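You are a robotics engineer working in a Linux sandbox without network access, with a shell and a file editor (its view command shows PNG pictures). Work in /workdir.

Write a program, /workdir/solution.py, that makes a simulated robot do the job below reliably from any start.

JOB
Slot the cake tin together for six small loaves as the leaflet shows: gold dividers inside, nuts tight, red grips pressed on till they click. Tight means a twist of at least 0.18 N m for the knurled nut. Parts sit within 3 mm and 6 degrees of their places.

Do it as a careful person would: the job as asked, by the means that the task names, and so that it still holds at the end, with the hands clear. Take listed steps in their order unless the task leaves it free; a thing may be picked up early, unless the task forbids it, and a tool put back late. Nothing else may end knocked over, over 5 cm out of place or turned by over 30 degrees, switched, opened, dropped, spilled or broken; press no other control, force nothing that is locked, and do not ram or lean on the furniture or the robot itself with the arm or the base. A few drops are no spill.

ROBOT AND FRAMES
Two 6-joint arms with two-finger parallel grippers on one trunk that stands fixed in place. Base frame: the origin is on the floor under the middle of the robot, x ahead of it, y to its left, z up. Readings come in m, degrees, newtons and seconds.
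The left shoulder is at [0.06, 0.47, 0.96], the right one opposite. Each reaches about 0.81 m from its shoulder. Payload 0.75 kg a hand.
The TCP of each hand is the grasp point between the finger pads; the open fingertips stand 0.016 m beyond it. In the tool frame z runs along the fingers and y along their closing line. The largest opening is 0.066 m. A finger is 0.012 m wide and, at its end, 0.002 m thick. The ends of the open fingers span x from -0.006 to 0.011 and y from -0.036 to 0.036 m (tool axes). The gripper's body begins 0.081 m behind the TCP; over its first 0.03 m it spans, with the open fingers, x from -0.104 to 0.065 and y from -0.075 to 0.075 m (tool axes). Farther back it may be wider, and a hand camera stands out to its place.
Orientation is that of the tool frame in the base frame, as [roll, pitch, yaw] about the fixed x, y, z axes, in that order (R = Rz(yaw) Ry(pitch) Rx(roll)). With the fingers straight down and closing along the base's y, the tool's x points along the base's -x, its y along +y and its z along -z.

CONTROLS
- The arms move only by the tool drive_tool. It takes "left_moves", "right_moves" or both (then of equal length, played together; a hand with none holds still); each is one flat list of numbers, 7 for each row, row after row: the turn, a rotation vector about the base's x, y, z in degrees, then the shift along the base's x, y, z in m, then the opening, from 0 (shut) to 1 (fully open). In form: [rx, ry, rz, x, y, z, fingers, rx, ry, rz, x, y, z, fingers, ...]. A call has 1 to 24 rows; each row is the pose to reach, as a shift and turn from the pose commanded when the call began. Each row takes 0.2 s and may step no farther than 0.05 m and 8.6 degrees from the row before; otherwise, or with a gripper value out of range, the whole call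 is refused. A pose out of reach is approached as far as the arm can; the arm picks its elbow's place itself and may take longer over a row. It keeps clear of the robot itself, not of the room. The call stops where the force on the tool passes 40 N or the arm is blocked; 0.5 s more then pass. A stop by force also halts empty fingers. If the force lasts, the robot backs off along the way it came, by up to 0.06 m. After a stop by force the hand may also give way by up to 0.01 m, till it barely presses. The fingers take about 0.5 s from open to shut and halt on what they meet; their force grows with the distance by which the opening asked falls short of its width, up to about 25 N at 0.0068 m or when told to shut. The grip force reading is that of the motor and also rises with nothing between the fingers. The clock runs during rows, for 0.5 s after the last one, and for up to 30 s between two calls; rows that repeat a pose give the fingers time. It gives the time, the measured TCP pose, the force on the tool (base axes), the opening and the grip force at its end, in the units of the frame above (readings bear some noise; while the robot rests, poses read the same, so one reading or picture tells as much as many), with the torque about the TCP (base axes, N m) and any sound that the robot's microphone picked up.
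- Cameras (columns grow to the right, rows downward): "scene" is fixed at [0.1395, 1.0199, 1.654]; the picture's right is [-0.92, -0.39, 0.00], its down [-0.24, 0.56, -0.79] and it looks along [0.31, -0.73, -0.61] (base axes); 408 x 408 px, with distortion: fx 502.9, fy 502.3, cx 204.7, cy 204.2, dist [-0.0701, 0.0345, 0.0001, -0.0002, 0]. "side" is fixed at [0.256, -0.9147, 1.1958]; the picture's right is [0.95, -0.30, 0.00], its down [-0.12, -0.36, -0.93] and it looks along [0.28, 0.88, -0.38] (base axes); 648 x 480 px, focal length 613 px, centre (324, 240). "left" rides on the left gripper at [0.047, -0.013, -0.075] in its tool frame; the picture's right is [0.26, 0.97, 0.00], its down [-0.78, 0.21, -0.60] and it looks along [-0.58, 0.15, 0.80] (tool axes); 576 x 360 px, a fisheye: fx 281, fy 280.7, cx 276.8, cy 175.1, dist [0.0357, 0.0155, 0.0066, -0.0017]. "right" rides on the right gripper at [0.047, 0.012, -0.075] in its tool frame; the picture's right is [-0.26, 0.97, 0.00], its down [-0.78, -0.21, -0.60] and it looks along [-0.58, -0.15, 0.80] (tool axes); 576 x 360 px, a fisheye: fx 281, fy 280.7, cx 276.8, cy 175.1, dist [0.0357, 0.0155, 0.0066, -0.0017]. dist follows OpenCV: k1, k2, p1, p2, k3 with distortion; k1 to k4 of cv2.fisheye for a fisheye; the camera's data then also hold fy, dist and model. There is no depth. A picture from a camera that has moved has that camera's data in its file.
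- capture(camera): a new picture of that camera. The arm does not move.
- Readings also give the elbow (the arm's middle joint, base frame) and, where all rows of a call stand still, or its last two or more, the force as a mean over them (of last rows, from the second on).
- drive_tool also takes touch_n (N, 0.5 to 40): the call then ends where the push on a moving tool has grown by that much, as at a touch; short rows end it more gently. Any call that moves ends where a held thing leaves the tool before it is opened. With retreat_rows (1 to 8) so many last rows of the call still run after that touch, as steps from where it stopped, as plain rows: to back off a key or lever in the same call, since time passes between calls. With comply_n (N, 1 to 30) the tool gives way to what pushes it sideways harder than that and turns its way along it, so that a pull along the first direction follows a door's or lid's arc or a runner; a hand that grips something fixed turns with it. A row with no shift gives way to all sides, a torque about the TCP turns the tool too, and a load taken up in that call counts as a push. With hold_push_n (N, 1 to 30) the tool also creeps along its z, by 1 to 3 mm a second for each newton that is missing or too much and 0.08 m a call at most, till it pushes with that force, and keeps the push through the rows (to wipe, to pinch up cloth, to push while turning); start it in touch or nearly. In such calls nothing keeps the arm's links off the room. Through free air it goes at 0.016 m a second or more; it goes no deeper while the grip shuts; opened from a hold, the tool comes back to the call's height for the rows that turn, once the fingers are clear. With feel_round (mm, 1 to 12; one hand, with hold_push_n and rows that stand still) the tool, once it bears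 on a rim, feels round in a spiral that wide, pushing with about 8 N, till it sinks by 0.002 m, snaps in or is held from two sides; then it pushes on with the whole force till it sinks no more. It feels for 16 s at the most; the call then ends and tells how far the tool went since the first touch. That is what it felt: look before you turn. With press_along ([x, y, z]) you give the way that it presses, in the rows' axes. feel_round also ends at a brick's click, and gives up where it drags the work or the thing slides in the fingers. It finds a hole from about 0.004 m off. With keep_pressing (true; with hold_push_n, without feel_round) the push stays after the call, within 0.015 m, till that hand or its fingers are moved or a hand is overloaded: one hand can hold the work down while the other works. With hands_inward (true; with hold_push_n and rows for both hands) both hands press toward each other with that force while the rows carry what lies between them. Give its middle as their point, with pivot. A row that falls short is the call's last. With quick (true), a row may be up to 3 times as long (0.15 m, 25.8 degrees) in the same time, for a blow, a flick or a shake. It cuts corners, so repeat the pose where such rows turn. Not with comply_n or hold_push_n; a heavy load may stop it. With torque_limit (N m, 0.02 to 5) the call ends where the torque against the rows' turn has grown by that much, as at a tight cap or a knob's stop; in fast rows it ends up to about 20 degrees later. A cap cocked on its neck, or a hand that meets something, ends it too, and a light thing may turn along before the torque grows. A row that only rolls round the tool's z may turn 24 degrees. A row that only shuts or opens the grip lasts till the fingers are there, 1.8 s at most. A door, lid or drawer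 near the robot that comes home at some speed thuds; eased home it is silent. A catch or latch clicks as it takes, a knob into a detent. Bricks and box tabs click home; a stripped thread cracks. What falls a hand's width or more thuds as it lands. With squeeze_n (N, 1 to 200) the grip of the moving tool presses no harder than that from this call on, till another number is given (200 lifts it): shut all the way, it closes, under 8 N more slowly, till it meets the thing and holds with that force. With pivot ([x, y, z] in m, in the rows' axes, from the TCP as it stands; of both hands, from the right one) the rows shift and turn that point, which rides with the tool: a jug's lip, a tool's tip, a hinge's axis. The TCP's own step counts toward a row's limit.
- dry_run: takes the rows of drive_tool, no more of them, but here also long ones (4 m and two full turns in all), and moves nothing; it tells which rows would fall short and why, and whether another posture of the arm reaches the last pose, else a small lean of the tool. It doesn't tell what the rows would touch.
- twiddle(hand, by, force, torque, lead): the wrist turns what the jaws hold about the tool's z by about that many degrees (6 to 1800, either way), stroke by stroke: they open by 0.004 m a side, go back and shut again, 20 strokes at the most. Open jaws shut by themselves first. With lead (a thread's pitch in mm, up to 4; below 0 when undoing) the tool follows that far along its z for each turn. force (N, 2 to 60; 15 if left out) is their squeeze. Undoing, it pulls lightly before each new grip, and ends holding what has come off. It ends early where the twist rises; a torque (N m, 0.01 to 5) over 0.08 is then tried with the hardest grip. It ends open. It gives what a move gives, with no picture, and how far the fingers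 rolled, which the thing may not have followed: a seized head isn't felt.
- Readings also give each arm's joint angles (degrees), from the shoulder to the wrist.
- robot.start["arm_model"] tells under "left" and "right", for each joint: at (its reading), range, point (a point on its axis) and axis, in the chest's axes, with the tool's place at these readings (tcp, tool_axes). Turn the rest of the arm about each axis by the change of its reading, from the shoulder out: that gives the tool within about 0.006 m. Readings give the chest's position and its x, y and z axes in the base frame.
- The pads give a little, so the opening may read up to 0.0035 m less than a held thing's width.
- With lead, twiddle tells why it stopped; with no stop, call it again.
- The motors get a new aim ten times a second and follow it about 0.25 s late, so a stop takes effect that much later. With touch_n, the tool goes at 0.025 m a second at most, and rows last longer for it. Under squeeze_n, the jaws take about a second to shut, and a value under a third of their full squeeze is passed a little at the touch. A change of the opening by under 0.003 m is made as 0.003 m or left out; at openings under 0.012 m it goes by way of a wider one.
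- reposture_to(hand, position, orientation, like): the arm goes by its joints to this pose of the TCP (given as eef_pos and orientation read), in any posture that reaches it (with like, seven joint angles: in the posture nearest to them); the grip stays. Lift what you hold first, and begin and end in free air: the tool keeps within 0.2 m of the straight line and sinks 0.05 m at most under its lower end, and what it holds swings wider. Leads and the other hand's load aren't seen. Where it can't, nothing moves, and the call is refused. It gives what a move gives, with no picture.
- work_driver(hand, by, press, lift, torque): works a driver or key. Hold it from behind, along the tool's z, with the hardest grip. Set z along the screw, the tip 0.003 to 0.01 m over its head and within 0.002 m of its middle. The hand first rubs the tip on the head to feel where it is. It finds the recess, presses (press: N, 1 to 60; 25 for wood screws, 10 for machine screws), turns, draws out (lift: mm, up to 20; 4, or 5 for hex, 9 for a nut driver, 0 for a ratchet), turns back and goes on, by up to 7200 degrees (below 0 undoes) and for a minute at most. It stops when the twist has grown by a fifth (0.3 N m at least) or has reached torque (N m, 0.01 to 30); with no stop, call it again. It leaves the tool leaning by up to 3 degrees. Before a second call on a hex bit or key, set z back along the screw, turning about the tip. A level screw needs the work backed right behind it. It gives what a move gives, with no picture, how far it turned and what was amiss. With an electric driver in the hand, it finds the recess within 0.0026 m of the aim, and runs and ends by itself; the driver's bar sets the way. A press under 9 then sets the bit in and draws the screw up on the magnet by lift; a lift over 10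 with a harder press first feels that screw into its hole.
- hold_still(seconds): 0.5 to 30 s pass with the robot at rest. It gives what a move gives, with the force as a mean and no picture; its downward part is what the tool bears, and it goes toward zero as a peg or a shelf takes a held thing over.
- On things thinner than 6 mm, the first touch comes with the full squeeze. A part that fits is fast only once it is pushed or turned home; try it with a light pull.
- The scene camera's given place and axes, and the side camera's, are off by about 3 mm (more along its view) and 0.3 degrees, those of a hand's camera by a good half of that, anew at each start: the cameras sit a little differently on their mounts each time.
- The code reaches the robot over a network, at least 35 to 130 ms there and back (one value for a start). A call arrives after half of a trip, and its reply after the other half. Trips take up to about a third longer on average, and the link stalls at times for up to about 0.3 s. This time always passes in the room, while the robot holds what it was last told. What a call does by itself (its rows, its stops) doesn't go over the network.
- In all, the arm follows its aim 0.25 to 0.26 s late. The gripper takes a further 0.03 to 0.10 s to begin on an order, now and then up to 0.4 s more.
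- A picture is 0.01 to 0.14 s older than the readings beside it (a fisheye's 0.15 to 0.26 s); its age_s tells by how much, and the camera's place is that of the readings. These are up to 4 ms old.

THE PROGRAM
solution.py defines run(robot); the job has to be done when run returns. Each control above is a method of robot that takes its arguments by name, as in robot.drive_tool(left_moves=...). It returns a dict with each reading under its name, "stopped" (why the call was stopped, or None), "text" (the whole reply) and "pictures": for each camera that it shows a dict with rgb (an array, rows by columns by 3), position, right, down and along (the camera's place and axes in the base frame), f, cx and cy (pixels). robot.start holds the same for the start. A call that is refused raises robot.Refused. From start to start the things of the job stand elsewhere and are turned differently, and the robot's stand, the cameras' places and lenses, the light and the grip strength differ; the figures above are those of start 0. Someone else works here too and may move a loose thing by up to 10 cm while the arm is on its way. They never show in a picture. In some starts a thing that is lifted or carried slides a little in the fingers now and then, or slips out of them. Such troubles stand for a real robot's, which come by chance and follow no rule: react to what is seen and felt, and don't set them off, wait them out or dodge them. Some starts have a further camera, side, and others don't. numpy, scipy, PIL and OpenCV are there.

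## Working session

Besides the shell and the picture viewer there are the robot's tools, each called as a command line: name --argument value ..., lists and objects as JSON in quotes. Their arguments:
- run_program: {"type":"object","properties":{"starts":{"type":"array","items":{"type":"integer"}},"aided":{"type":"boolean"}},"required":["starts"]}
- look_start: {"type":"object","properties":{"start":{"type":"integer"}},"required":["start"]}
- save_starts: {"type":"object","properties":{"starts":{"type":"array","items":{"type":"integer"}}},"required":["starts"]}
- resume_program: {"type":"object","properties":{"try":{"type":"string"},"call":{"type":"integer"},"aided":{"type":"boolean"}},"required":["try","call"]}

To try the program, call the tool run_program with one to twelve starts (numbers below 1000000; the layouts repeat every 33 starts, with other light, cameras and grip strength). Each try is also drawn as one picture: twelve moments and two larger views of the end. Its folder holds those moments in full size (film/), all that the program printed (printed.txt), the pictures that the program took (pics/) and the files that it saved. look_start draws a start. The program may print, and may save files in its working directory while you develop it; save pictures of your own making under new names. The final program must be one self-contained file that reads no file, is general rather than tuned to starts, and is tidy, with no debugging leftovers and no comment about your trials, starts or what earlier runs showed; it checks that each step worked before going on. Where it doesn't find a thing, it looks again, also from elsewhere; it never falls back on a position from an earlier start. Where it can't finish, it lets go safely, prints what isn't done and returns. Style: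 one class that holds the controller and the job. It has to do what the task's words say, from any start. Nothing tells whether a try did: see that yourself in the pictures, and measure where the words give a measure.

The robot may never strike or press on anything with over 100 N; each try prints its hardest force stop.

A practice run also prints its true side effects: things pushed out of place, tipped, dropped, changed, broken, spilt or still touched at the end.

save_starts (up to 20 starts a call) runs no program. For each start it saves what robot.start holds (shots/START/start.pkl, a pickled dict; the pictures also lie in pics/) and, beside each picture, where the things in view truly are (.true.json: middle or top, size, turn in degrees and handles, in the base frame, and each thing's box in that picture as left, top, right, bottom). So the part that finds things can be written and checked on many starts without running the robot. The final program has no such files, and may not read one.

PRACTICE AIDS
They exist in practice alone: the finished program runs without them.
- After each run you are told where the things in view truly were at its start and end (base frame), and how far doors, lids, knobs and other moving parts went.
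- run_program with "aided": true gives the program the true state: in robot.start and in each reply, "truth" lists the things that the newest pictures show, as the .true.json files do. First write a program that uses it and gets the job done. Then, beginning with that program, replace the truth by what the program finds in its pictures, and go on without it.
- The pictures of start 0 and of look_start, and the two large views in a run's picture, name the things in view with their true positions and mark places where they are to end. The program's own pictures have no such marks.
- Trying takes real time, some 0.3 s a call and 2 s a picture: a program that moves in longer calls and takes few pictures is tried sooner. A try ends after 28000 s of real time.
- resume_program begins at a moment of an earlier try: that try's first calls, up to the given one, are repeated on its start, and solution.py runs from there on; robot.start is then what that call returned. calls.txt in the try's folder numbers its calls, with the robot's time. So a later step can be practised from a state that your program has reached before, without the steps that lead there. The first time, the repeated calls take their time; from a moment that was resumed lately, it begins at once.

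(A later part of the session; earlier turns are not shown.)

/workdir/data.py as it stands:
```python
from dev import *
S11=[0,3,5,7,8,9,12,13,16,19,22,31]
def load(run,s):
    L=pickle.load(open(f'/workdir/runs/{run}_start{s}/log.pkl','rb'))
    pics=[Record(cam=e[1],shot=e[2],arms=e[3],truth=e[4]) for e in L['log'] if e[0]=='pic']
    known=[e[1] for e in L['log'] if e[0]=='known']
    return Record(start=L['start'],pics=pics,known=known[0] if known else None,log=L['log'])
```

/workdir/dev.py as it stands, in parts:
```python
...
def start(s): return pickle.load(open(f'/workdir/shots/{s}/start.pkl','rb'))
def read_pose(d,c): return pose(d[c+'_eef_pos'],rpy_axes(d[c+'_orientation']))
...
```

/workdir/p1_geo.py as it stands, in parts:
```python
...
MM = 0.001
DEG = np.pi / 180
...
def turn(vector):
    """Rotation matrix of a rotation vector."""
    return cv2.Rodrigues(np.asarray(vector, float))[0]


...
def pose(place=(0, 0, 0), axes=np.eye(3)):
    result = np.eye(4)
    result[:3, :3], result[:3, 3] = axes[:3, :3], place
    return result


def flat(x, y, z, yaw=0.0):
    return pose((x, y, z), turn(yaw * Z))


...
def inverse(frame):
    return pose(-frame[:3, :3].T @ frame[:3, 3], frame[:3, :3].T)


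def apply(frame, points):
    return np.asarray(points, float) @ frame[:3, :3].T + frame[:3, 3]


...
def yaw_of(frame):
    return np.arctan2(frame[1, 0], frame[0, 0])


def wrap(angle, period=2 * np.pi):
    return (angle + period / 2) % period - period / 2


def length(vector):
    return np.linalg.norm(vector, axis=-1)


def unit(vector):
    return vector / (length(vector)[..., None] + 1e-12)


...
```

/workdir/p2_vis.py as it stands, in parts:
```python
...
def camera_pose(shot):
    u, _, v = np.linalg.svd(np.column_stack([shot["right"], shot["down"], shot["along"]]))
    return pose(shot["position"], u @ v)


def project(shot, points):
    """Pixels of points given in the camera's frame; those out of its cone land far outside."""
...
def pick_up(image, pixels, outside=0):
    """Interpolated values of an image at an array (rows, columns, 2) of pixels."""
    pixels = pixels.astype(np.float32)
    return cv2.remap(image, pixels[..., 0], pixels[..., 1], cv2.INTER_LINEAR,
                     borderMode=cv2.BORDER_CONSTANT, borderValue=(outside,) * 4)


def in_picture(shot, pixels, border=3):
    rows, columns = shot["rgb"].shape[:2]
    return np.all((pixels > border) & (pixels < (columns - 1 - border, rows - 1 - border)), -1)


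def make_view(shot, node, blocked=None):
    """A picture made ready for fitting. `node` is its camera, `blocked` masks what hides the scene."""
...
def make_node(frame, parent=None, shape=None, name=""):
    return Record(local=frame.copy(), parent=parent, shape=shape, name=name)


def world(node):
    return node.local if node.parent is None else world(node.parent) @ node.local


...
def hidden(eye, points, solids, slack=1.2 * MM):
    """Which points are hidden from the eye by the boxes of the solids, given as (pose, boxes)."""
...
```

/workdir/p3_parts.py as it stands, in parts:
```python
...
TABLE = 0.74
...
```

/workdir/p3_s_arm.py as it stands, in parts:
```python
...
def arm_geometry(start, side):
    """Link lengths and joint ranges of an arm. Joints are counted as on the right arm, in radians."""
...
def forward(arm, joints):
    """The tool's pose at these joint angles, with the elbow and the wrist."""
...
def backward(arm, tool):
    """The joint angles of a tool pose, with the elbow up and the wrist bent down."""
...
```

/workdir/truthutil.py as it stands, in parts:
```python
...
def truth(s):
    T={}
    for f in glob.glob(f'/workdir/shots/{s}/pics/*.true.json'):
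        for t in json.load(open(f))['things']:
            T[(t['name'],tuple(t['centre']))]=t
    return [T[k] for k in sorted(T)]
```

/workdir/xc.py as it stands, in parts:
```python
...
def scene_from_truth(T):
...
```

View /workdir/v/a.png

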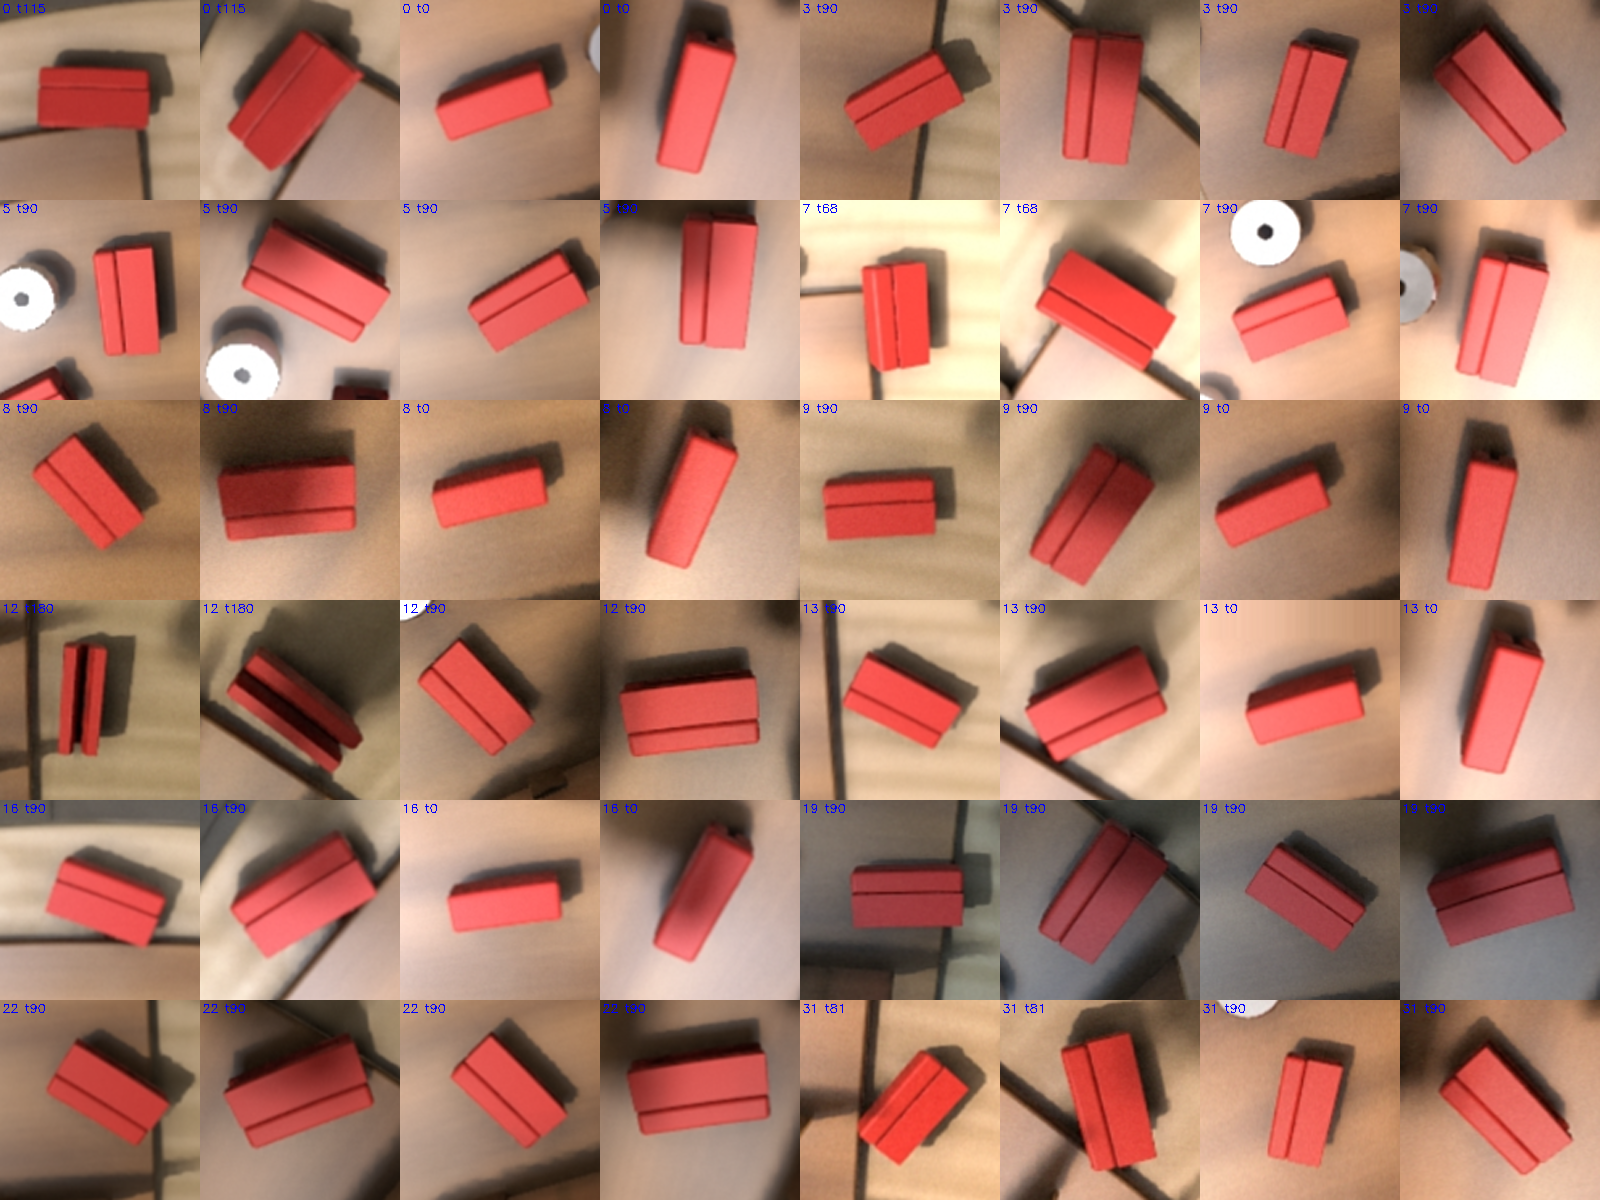

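View /workdir/v/b.png

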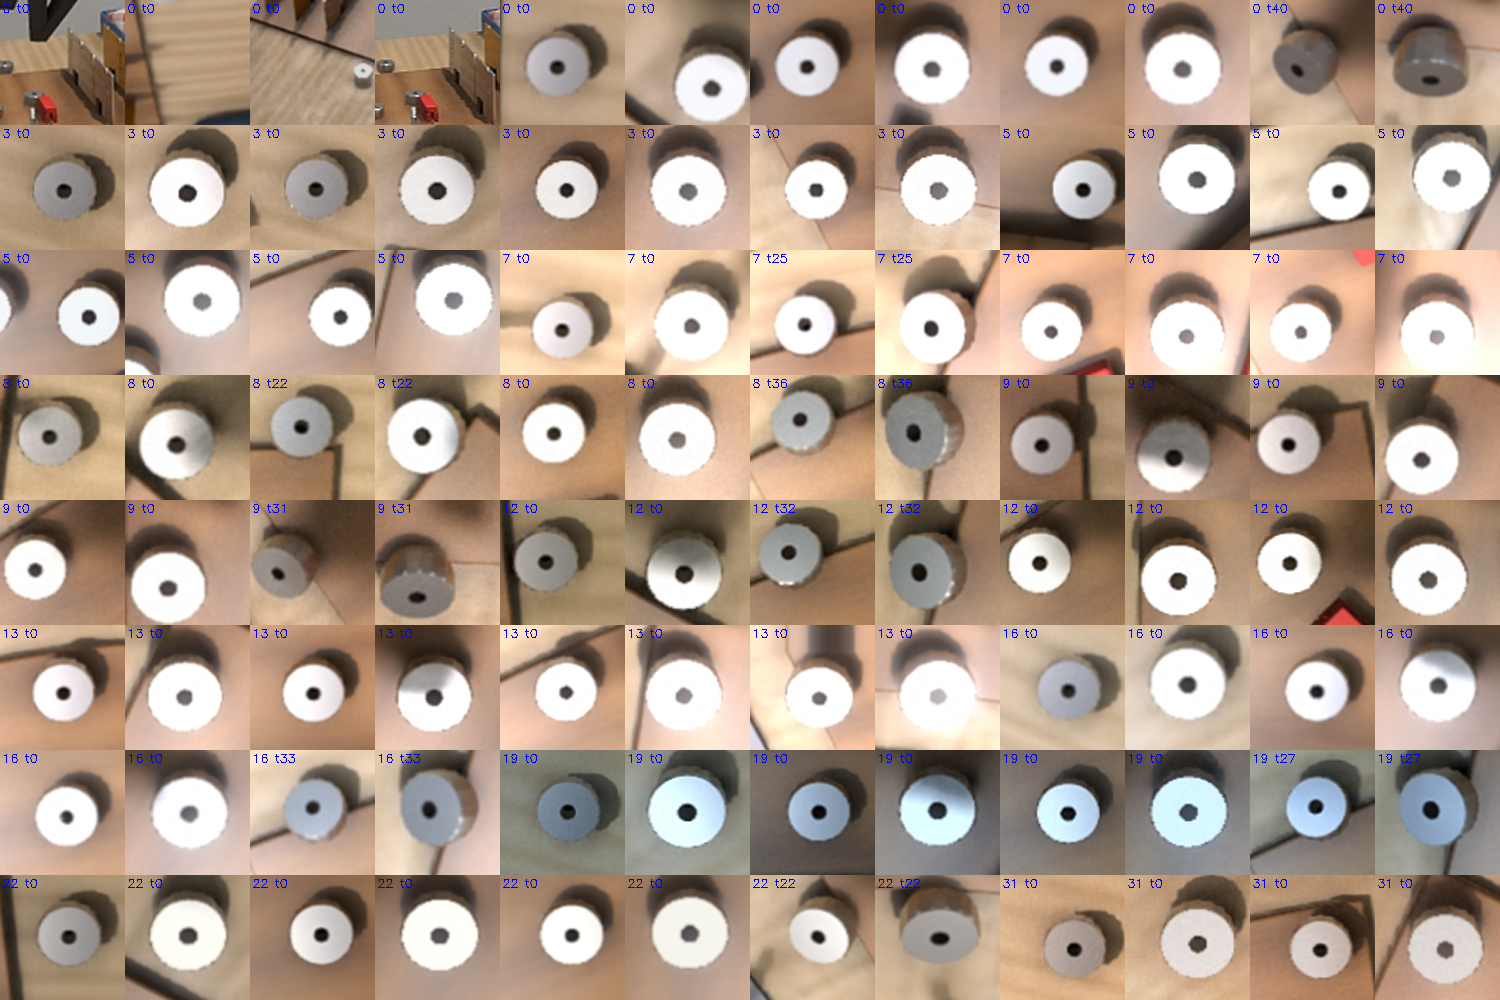

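```bash
cd /workdir && cat > p2_w_sweep.py <<'EOF'


# ------------------------------------------------------ searching the table

def table_grid(low, high, height, size):
    """Points (rows along x, columns along y) of a level grid."""
    x, y = np.meshgrid(np.arange(low[0], high[0], size), np.arange(low[1], high[1], size), indexing="ij")
    return np.stack([x, y, np.full_like(x, height)], -1)


def grid_pixels(view, grid, solids):
    """Where a grid shows in a view, and which of its points can be seen."""
    camera = world(view.node)
    pixels = project(view.shot, apply(inverse(camera), grid))
    coarse = grid[::4, ::4]
    covered = hidden(camera[:3, 3], coarse.reshape(-1, 3), solids).reshape(coarse.shape[:2])
    covered = cv2.resize(covered.astype(np.uint8), grid.shape[1::-1], interpolation=cv2.INTER_NEAREST)
    return pixels, (pick_up(view.free, pixels) > 0.99) & (covered == 0) & in_picture(view.shot, pixels)


def edge_maps(views, grid, solids, angles):
    """For each direction on the table, how well the pictures show a level edge at each grid point."""
    maps = np.zeros((len(angles), *grid.shape[:2]), np.float32)
    for view in views:
        pixels, seen = grid_pixels(view, grid, solids)
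        dx, dy = view.slopes
        tensor = cv2.GaussianBlur(np.dstack([np.sum(a * b, 2) for a, b in ((dx, dx), (dx, dy), (dy, dy))]),
                                  (0, 0), view.blur)
        xx, xy, yy = np.moveaxis(pick_up(tensor, pixels), -1, 0)
        faint = (0.05 / view.blur * pick_up(view.level, pixels, 255)) ** 2
        along_x, along_y = (np.moveaxis(np.gradient(pixels, axis=axis), -1, 0).astype(np.float32) for axis in (0, 1))
        for layer, angle in zip(maps, angles):
            u, v = float(np.cos(angle)) * along_x + float(np.sin(angle)) * along_y
            beside = (xx * u * u + 2 * xy * u * v + yy * v * v) / (u * u + v * v + 1e-9)
            score = cv2.dilate((xx + yy - beside) / (xx + yy + faint + 8 * beside), np.ones((2, 2), np.uint8))
            layer += seen * (score - 0.7 * cv2.blur(score, (9, 9)) - 0.05)
    return maps


def sweep(views, node, bodies, low, high, yaws, solids=(), size=4 * MM, count=3):
    """The likeliest poses on the table of a node and its bodies, judged by their long level edges."""
    lines = []
    for body in bodies:
        frame, rows = inverse(world(node)) @ world(body), body.shape.lines
        lines.append(np.c_[apply(frame, rows[:, :3] + np.abs(rows[:, 6:9]) * Z), rows[:, 3:6] @ frame[:3, :3].T])
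    lines = np.vstack(lines)
    border = int(length(lines[:, :2]).max() / size) + 2
    quarter = 30
    angles = np.arange(2 * quarter) * np.pi / (2 * quarter)
    steps = np.unique(np.round(np.asarray(yaws) / angles[1]).astype(int))
    used = np.unique(np.r_[steps, steps + quarter] % len(angles))
    merit = 0
    for height in {lines[:, 2].min().round(3), lines[:, 2].max().round(3)}:
        level = lines[(np.abs(lines[:, 2] - height) < 2.5 * MM) & (np.abs(lines[:, 5]) < 0.1)]
        grid = table_grid(np.subtract(low, border * size), np.add(high, border * size), TABLE + height, size)
        maps = dict(zip(used, edge_maps(views, grid, solids, angles[used])))
        rows, columns = np.array(grid.shape[:2]) - 2 * border
        sums = np.zeros((len(steps), rows, columns), np.float32)
        for total, step in zip(sums, steps):
            cells = np.round(level[:, :3] @ turn(step * angles[1] * Z).T / size).astype(int) + border
            for (i, j, _), across in zip(cells, np.abs(level[:, 4]) > 0.5):
                total += maps[(step + quarter * across) % len(angles)][i:i + rows, j:j + columns]
        merit = merit + sums
    peaks = np.argwhere(merit == maximum_filter(merit, 7))
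    peaks = peaks[np.argsort(-merit[tuple(peaks.T)])[:count]]
    return [(flat(low[0] + i * size, low[1] + j * size, TABLE, steps[k] * angles[1]), merit[k, i, j])
            for k, i, j in peaks]
EOF
cat >> p3_s_arm.py <<'EOF'


HAND_BOXES = MM * np.array([[(-22, -75, -115), (22, 75, -81)], [(-104, -35, -150), (0, 35, -81)],
                            [(0, -30, -125), (65, 30, -81)], [(-35, -35, -215), (35, 35, -100)]])


def arm_solids(arm, joints, gap, tool=None):
    """Boxes that stand for an arm, with their poses."""
    read, elbow, wrist = forward(arm, joints)
    fingers = [np.sort(np.array([(-x, gap / 2, low), (x * 0.8, gap / 2 + thick, high)]) * (1, side, 1), 0)
               for x, thick, low, high in MM * np.array([(9, 7, 0, 16), (17, 14, -20, 0), (27, 25, -81, -20)])
               for side in (-1, 1)]
    solids = [(read if tool is None else tool, np.vstack([HAND_BOXES, fingers]))]
    pitch = turn(joints[0] * Z) @ Y
    for a, b, half in ((arm.shoulder - 0.13 * Z, arm.shoulder, 0.07), (arm.shoulder, elbow, 0.05), (elbow, wrist, 0.04)):
        axes = np.column_stack([np.cross(pitch, unit(b - a)), pitch, unit(b - a)])
        solids.append((pose(a, axes), np.array([[(-half, -half, -0.03), (half, half, length(b - a) + 0.03)]])))
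    return solids
EOF
cat > t.py <<'EOF'
from data import *
bad=0
for s in range(0,40):
    d=start(s); plate,small,large,walls=scene_from_truth(truth(s))
    solids=[]
    for h in ('left','right'):
        arm=arm_geometry(d,h); solids+=arm_solids(arm,backward(arm,read_pose(d,h)),0.066)
    out='%2d'%s
    for cams in (('scene',),('scene','side')):
        views=[make_view(d['pictures'][c],make_node(camera_pose(d['pictures'][c]))) for c in cams]
        t=time.time()
        for node,bodies,lo,hi,yaws,per in ((plate,[plate],(0.3,-0.25),(0.72,0.25),np.arange(-45,45,3),90),(small,[small]+walls[:3],(0.35,0.05),(0.72,0.5),np.arange(-114,-65,3),360),(large,[large]+walls[3:],(0.35,-0.55),(0.72,-0.1),np.arange(-24,25,3),180)):
            r=sweep(views,node,bodies,lo,hi,yaws*DEG,solids)
            e=[(length(p[:2,3]-node.local[:2,3])/MM,wrap(yaw_of(p)-yaw_of(node.local),per*DEG)/DEG) for p,m in r]
            ok=[i for i,(a,b) in enumerate(e) if a<15 and abs(b)<5]
            out+=' | %s %2.0f %3.0f/%3.0f'%(ok[0] if ok else 'X',min(e[0][0],99),r[0][1],r[1][1])
        out+='  ||%.1fs'%(time.time()-t)
    print(out)
EOF
python3 t.py
```

```text
 0 | 0  4  69/ 56 | 0  6 147/138 | X 99  65/ 60  ||0.4s | 0  4 155/124 | 0  1 257/223 | 0  5 233/177  ||0.6s
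 1 | X 90  34/ 34 | 0  3 127/109 | 0 12 112/ 90  ||0.4s | 0  9 113/ 80 | 0  2 231/190 | 0  5 340/257  ||0.6s
 2 | X 99  32/ 31 | 0  9 123/117 | 1 25  45/ 44  ||0.4s | 0 10  89/ 68 | 0  2 273/195 | 0  9 248/217  ||0.6s
 3 | X 99  28/ 27 | 0  7 105/ 93 | 0  6 124/119  ||0.4s | 1 44  71/ 67 | 0  4 161/137 | 0  8 338/255  ||0.6s
 4 | X 99  40/ 37 | 0 14 136/102 | X 21  90/ 72  ||0.4s | 0 10 112/ 86 | 0  5 235/204 | 0  3 246/179  ||0.6s
 5 | 0  5  59/ 41 | 0 11  84/ 69 | 0  6 222/162  ||0.4s | 0  2 137/ 85 | 0  6 161/142 | 0  6 430/309  ||0.6s
 6 | 2 99  45/ 44 | 0  3 139/110 | 0  8 188/136  ||0.4s | 0  9 105/ 78 | 0  3 259/201 | 0  8 262/187  ||0.6s
 7 | 0  7  90/ 58 | 0  4 116/ 85 | 0  2 238/195  ||0.4s | 0  7 105/ 61 | 0  4 186/142 | 0  6 270/218  ||0.6s
 8 | 0  3  63/ 47 | 0  8 146/112 | 0 13 164/119  ||0.4s | 0  7 132/100 | 0  6 289/223 | X 17 271/196  ||0.6s
 9 | 0 10  86/ 53 | 0  5 155/124 | 0 10 187/143  ||0.4s | 0  4 145/101 | 0  1 213/177 | 0  4 325/252  ||0.6s
10 | X 17  86/ 46 | X 17 110/105 | 0  8 134/102  ||0.4s | 0 13 150/ 86 | 1 99 162/154 | 0  8 302/232  ||0.6s
11 | 0  4  49/ 40 | X 99  70/ 65 | 0  6 186/140  ||0.4s | 0  4 115/ 74 | 0  4 193/178 | 0  2 261/192  ||0.6s
12 | 1 35  40/ 39 | 0 12 118/ 91 | X 20 108/ 94  ||0.4s | 0  9  99/ 85 | 0 15 254/189 | X 21 188/155  ||0.6s
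13 | 0  6  83/ 58 | 0  7 123/ 91 | 0  3 236/181  ||0.4s | 0  6 145/103 | 0  6 203/145 | 0  3 405/289  ||0.6s
14 | 0  1  77/ 55 | 0  2 174/135 | 0  8 156/123  ||0.4s | 0  4 113/ 83 | 0  6 229/181 | 0  4 305/241  ||0.6s
15 | X 99  41/ 40 | 0  4 145/132 | X 88  29/ 29  ||0.4s | 0  3  97/ 75 | 0  4 238/196 | 0 12 195/172  ||0.6s
16 | 0  9  63/ 39 | 0  5 161/118 | 0  6  66/ 58  ||0.4s | 0  1 131/ 90 | 0  5 268/216 | 0  5 270/213  ||0.6s
17 | X 20  86/ 60 | 0 11  79/ 67 | 0 13 239/186  ||0.4s | 0 12 148/ 82 | 0  6 234/188 | 0 13 286/213  ||0.6s
18 | X 99  56/ 53 | 0 10 158/118 | X 17  42/ 37  ||0.4s | 0  7 111/ 94 | 0  7 230/166 | 0  7 237/182  ||0.6s
19 | X 96  37/ 33 | 0  9 131/115 | 1 17 188/168  ||0.4s | 0  7  97/ 70 | 0  7 276/229 | 1 17 292/269  ||0.6s
20 | 0 13  59/ 43 | X 19 151/114 | X 99  38/ 37  ||0.4s | 0  4 146/103 | 0  9 230/191 | 0  2 250/196  ||0.6s
21 | 0  4  90/ 54 | 0  6 119/106 | 0  9 214/171  ||0.4s | 0  8 169/108 | 0  5 293/224 | 0  9 308/236  ||0.6s
22 | 0  1  90/ 55 | 0  2 168/132 | 0  6 178/137  ||0.4s | 0  6 123/ 98 | 0  5 240/177 | 0  7 303/232  ||0.6s
23 | 0  1  93/ 64 | 0  5 113/108 | 0  5 276/204  ||0.4s | 0  5 171/122 | 0  5 267/205 | 0  5 367/275  ||0.6s
24 | 0  4  82/ 57 | 0  7  95/ 93 | 0  5 192/157  ||0.4s | 0  6 164/104 | 0  6 275/218 | 0  8 322/227  ||0.6s
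25 | 0  7  83/ 64 | 0  5 106/ 98 | 0  2 243/197  ||0.4s | 0  2 138/ 74 | 0  3 250/201 | 0  2 273/213  ||0.6s
26 | 1 99  48/ 44 | X 99  65/ 63 | 0  6 176/143  ||0.4s | 0  2 112/ 82 | 0  4 193/166 | 0  3 249/184  ||0.6s
27 | X 99  42/ 42 | 0  7 140/113 | 0 11 140/110  ||0.4s | 0  7  84/ 81 | 0  7 223/191 | 0  5 336/260  ||0.6s
28 | 0  4  92/ 56 | 0  6 119/ 98 | 0  7 224/168  ||0.4s | 0  4 166/107 | 0  4 305/208 | 0  3 330/248  ||0.6s
29 | 0  3  70/ 56 | 0  7 142/111 | 0  6 194/181  ||0.4s | 0  3 156/ 87 | 0  9 243/189 | 0  3 365/306  ||0.6s
30 | X 99  48/ 47 | 0  3 162/119 | X 71  42/ 41  ||0.4s | 0  6 113/ 89 | 0  3 265/212 | 0  3 225/177  ||0.6s
31 | X 15  82/ 57 | 0  4  94/ 71 | 0  6 225/172  ||0.4s | 0 12 142/103 | 0  4 189/151 | 0  3 397/303  ||0.6s
32 | X 99  35/ 34 | 0 11 141/108 | X 23 142/121  ||0.4s | 0  8 110/ 80 | 0  8 291/246 | X 18 240/192  ||0.6s
33 | 0  4  82/ 59 | X 26 105/ 89 | 0  9 223/180  ||0.4s | 0  4 106/ 69 | X 19 160/155 | 0  5 265/229  ||0.6s
34 | 0  3  70/ 43 | 0 11 153/118 | 0  6 207/162  ||0.4s | 0  5 155/101 | 0  7 307/250 | 0  6 285/216  ||0.6s
35 | 0  2  57/ 42 | X 16 140/117 | X 77  60/ 60  ||0.4s | 0  6 107/ 78 | 0  6 197/169 | 0  9 228/209  ||0.6s
36 | X 99  45/ 33 | 0  9 134/113 | X 99  52/ 51  ||0.4s | 0  0  93/ 84 | 0  9 201/155 | 0  7 240/198  ||0.6s
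37 | X 99  44/ 44 | 0  1 121/ 97 | 0 14 100/ 91  ||0.4s | 0  4  99/ 87 | 0  5 317/229 | 0 13 211/170  ||0.6s
38 | 0  6  39/ 38 | 0  5 156/123 | X 15  66/ 46  ||0.4s | 0  6 108/ 84 | 0  2 261/203 | 0  7 260/184  ||0.6s
39 | 0  7  64/ 46 | 0  8 117/ 92 | X 15 116/ 89  ||0.3s | 0  7 143/110 | 0  5 219/168 | 0  6 293/219  ||0.6s
```

```bash
cd /workdir && ls -la
```

```text
total 18024
drwxr-xr-x  7 agent agent     4096 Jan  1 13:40 .
drwxr-xr-x 22 root  root      4096 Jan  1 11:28 ..
-rw-r--r--  1 agent agent     1077 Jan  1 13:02 an1.py
-rw-r--r--  1 agent agent     1816 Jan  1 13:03 an2.py
-rw-r--r--  1 agent agent      911 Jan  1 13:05 an3.py
-rw-r--r--  1 agent agent     1504 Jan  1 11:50 base0.py
-rw-r--r--  1 agent agent 18247692 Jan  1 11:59 bundle0.pkl
-rw-r--r--  1 agent agent      378 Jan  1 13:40 data.py
-rw-r--r--  1 agent agent     2998 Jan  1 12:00 dev.py
-rw-r--r--  1 agent agent     2168 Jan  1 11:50 exp.py
-rw-r--r--  1 agent agent     1899 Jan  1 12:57 exp_fric.py
-rw-r--r--  1 agent agent     3106 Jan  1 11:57 fit_finger.py
-rw-r--r--  1 agent agent      572 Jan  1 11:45 kin.py
-rw-r--r--  1 agent agent      645 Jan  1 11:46 mont.py
-rw-r--r--  1 agent agent     2262 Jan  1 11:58 p1_geo.py
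-rw-r--r--  1 agent agent    18089 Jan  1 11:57 p2_vis.py
-rw-r--r--  1 agent agent     3869 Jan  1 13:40 p2_w_sweep.py
-rw-r--r--  1 agent agent     2853 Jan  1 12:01 p3_parts.py
-rw-r--r--  1 agent agent     2350 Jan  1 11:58 p3_r_hand.py
-rw-r--r--  1 agent agent     5086 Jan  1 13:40 p3_s_arm.py
drwxr-xr-x  2 agent agent     4096 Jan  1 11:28 pics
-rw-r--r--  1 agent agent     1346 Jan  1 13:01 plot.py
drwxr-xr-x 24 agent agent     4096 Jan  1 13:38 runs
drwxr-xr-x 42 agent agent     4096 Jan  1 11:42 shots
-rw-r--r--  1 agent agent    38207 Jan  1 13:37 solution.py
drwxr-xr-x  3 agent agent     4096 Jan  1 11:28 start0
-rw-r--r--  1 agent agent     1088 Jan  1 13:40 t.py
-rw-r--r--  1 agent agent      239 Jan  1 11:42 truthutil.py
drwxr-xr-x  2 agent agent     4096 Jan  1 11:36 v
-rw-r--r--  1 agent agent     1537 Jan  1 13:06 x1.py
-rw-r--r--  1 agent agent     1754 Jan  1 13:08 x2.py
-rw-r--r--  1 agent agent     3111 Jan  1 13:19 x3.py
-rw-r--r--  1 agent agent     2202 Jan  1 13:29 x4.py
-rw-r--r--  1 agent agent     1356 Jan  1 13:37 x5.py
-rw-r--r--  1 agent agent     7266 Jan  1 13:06 xc.py
```

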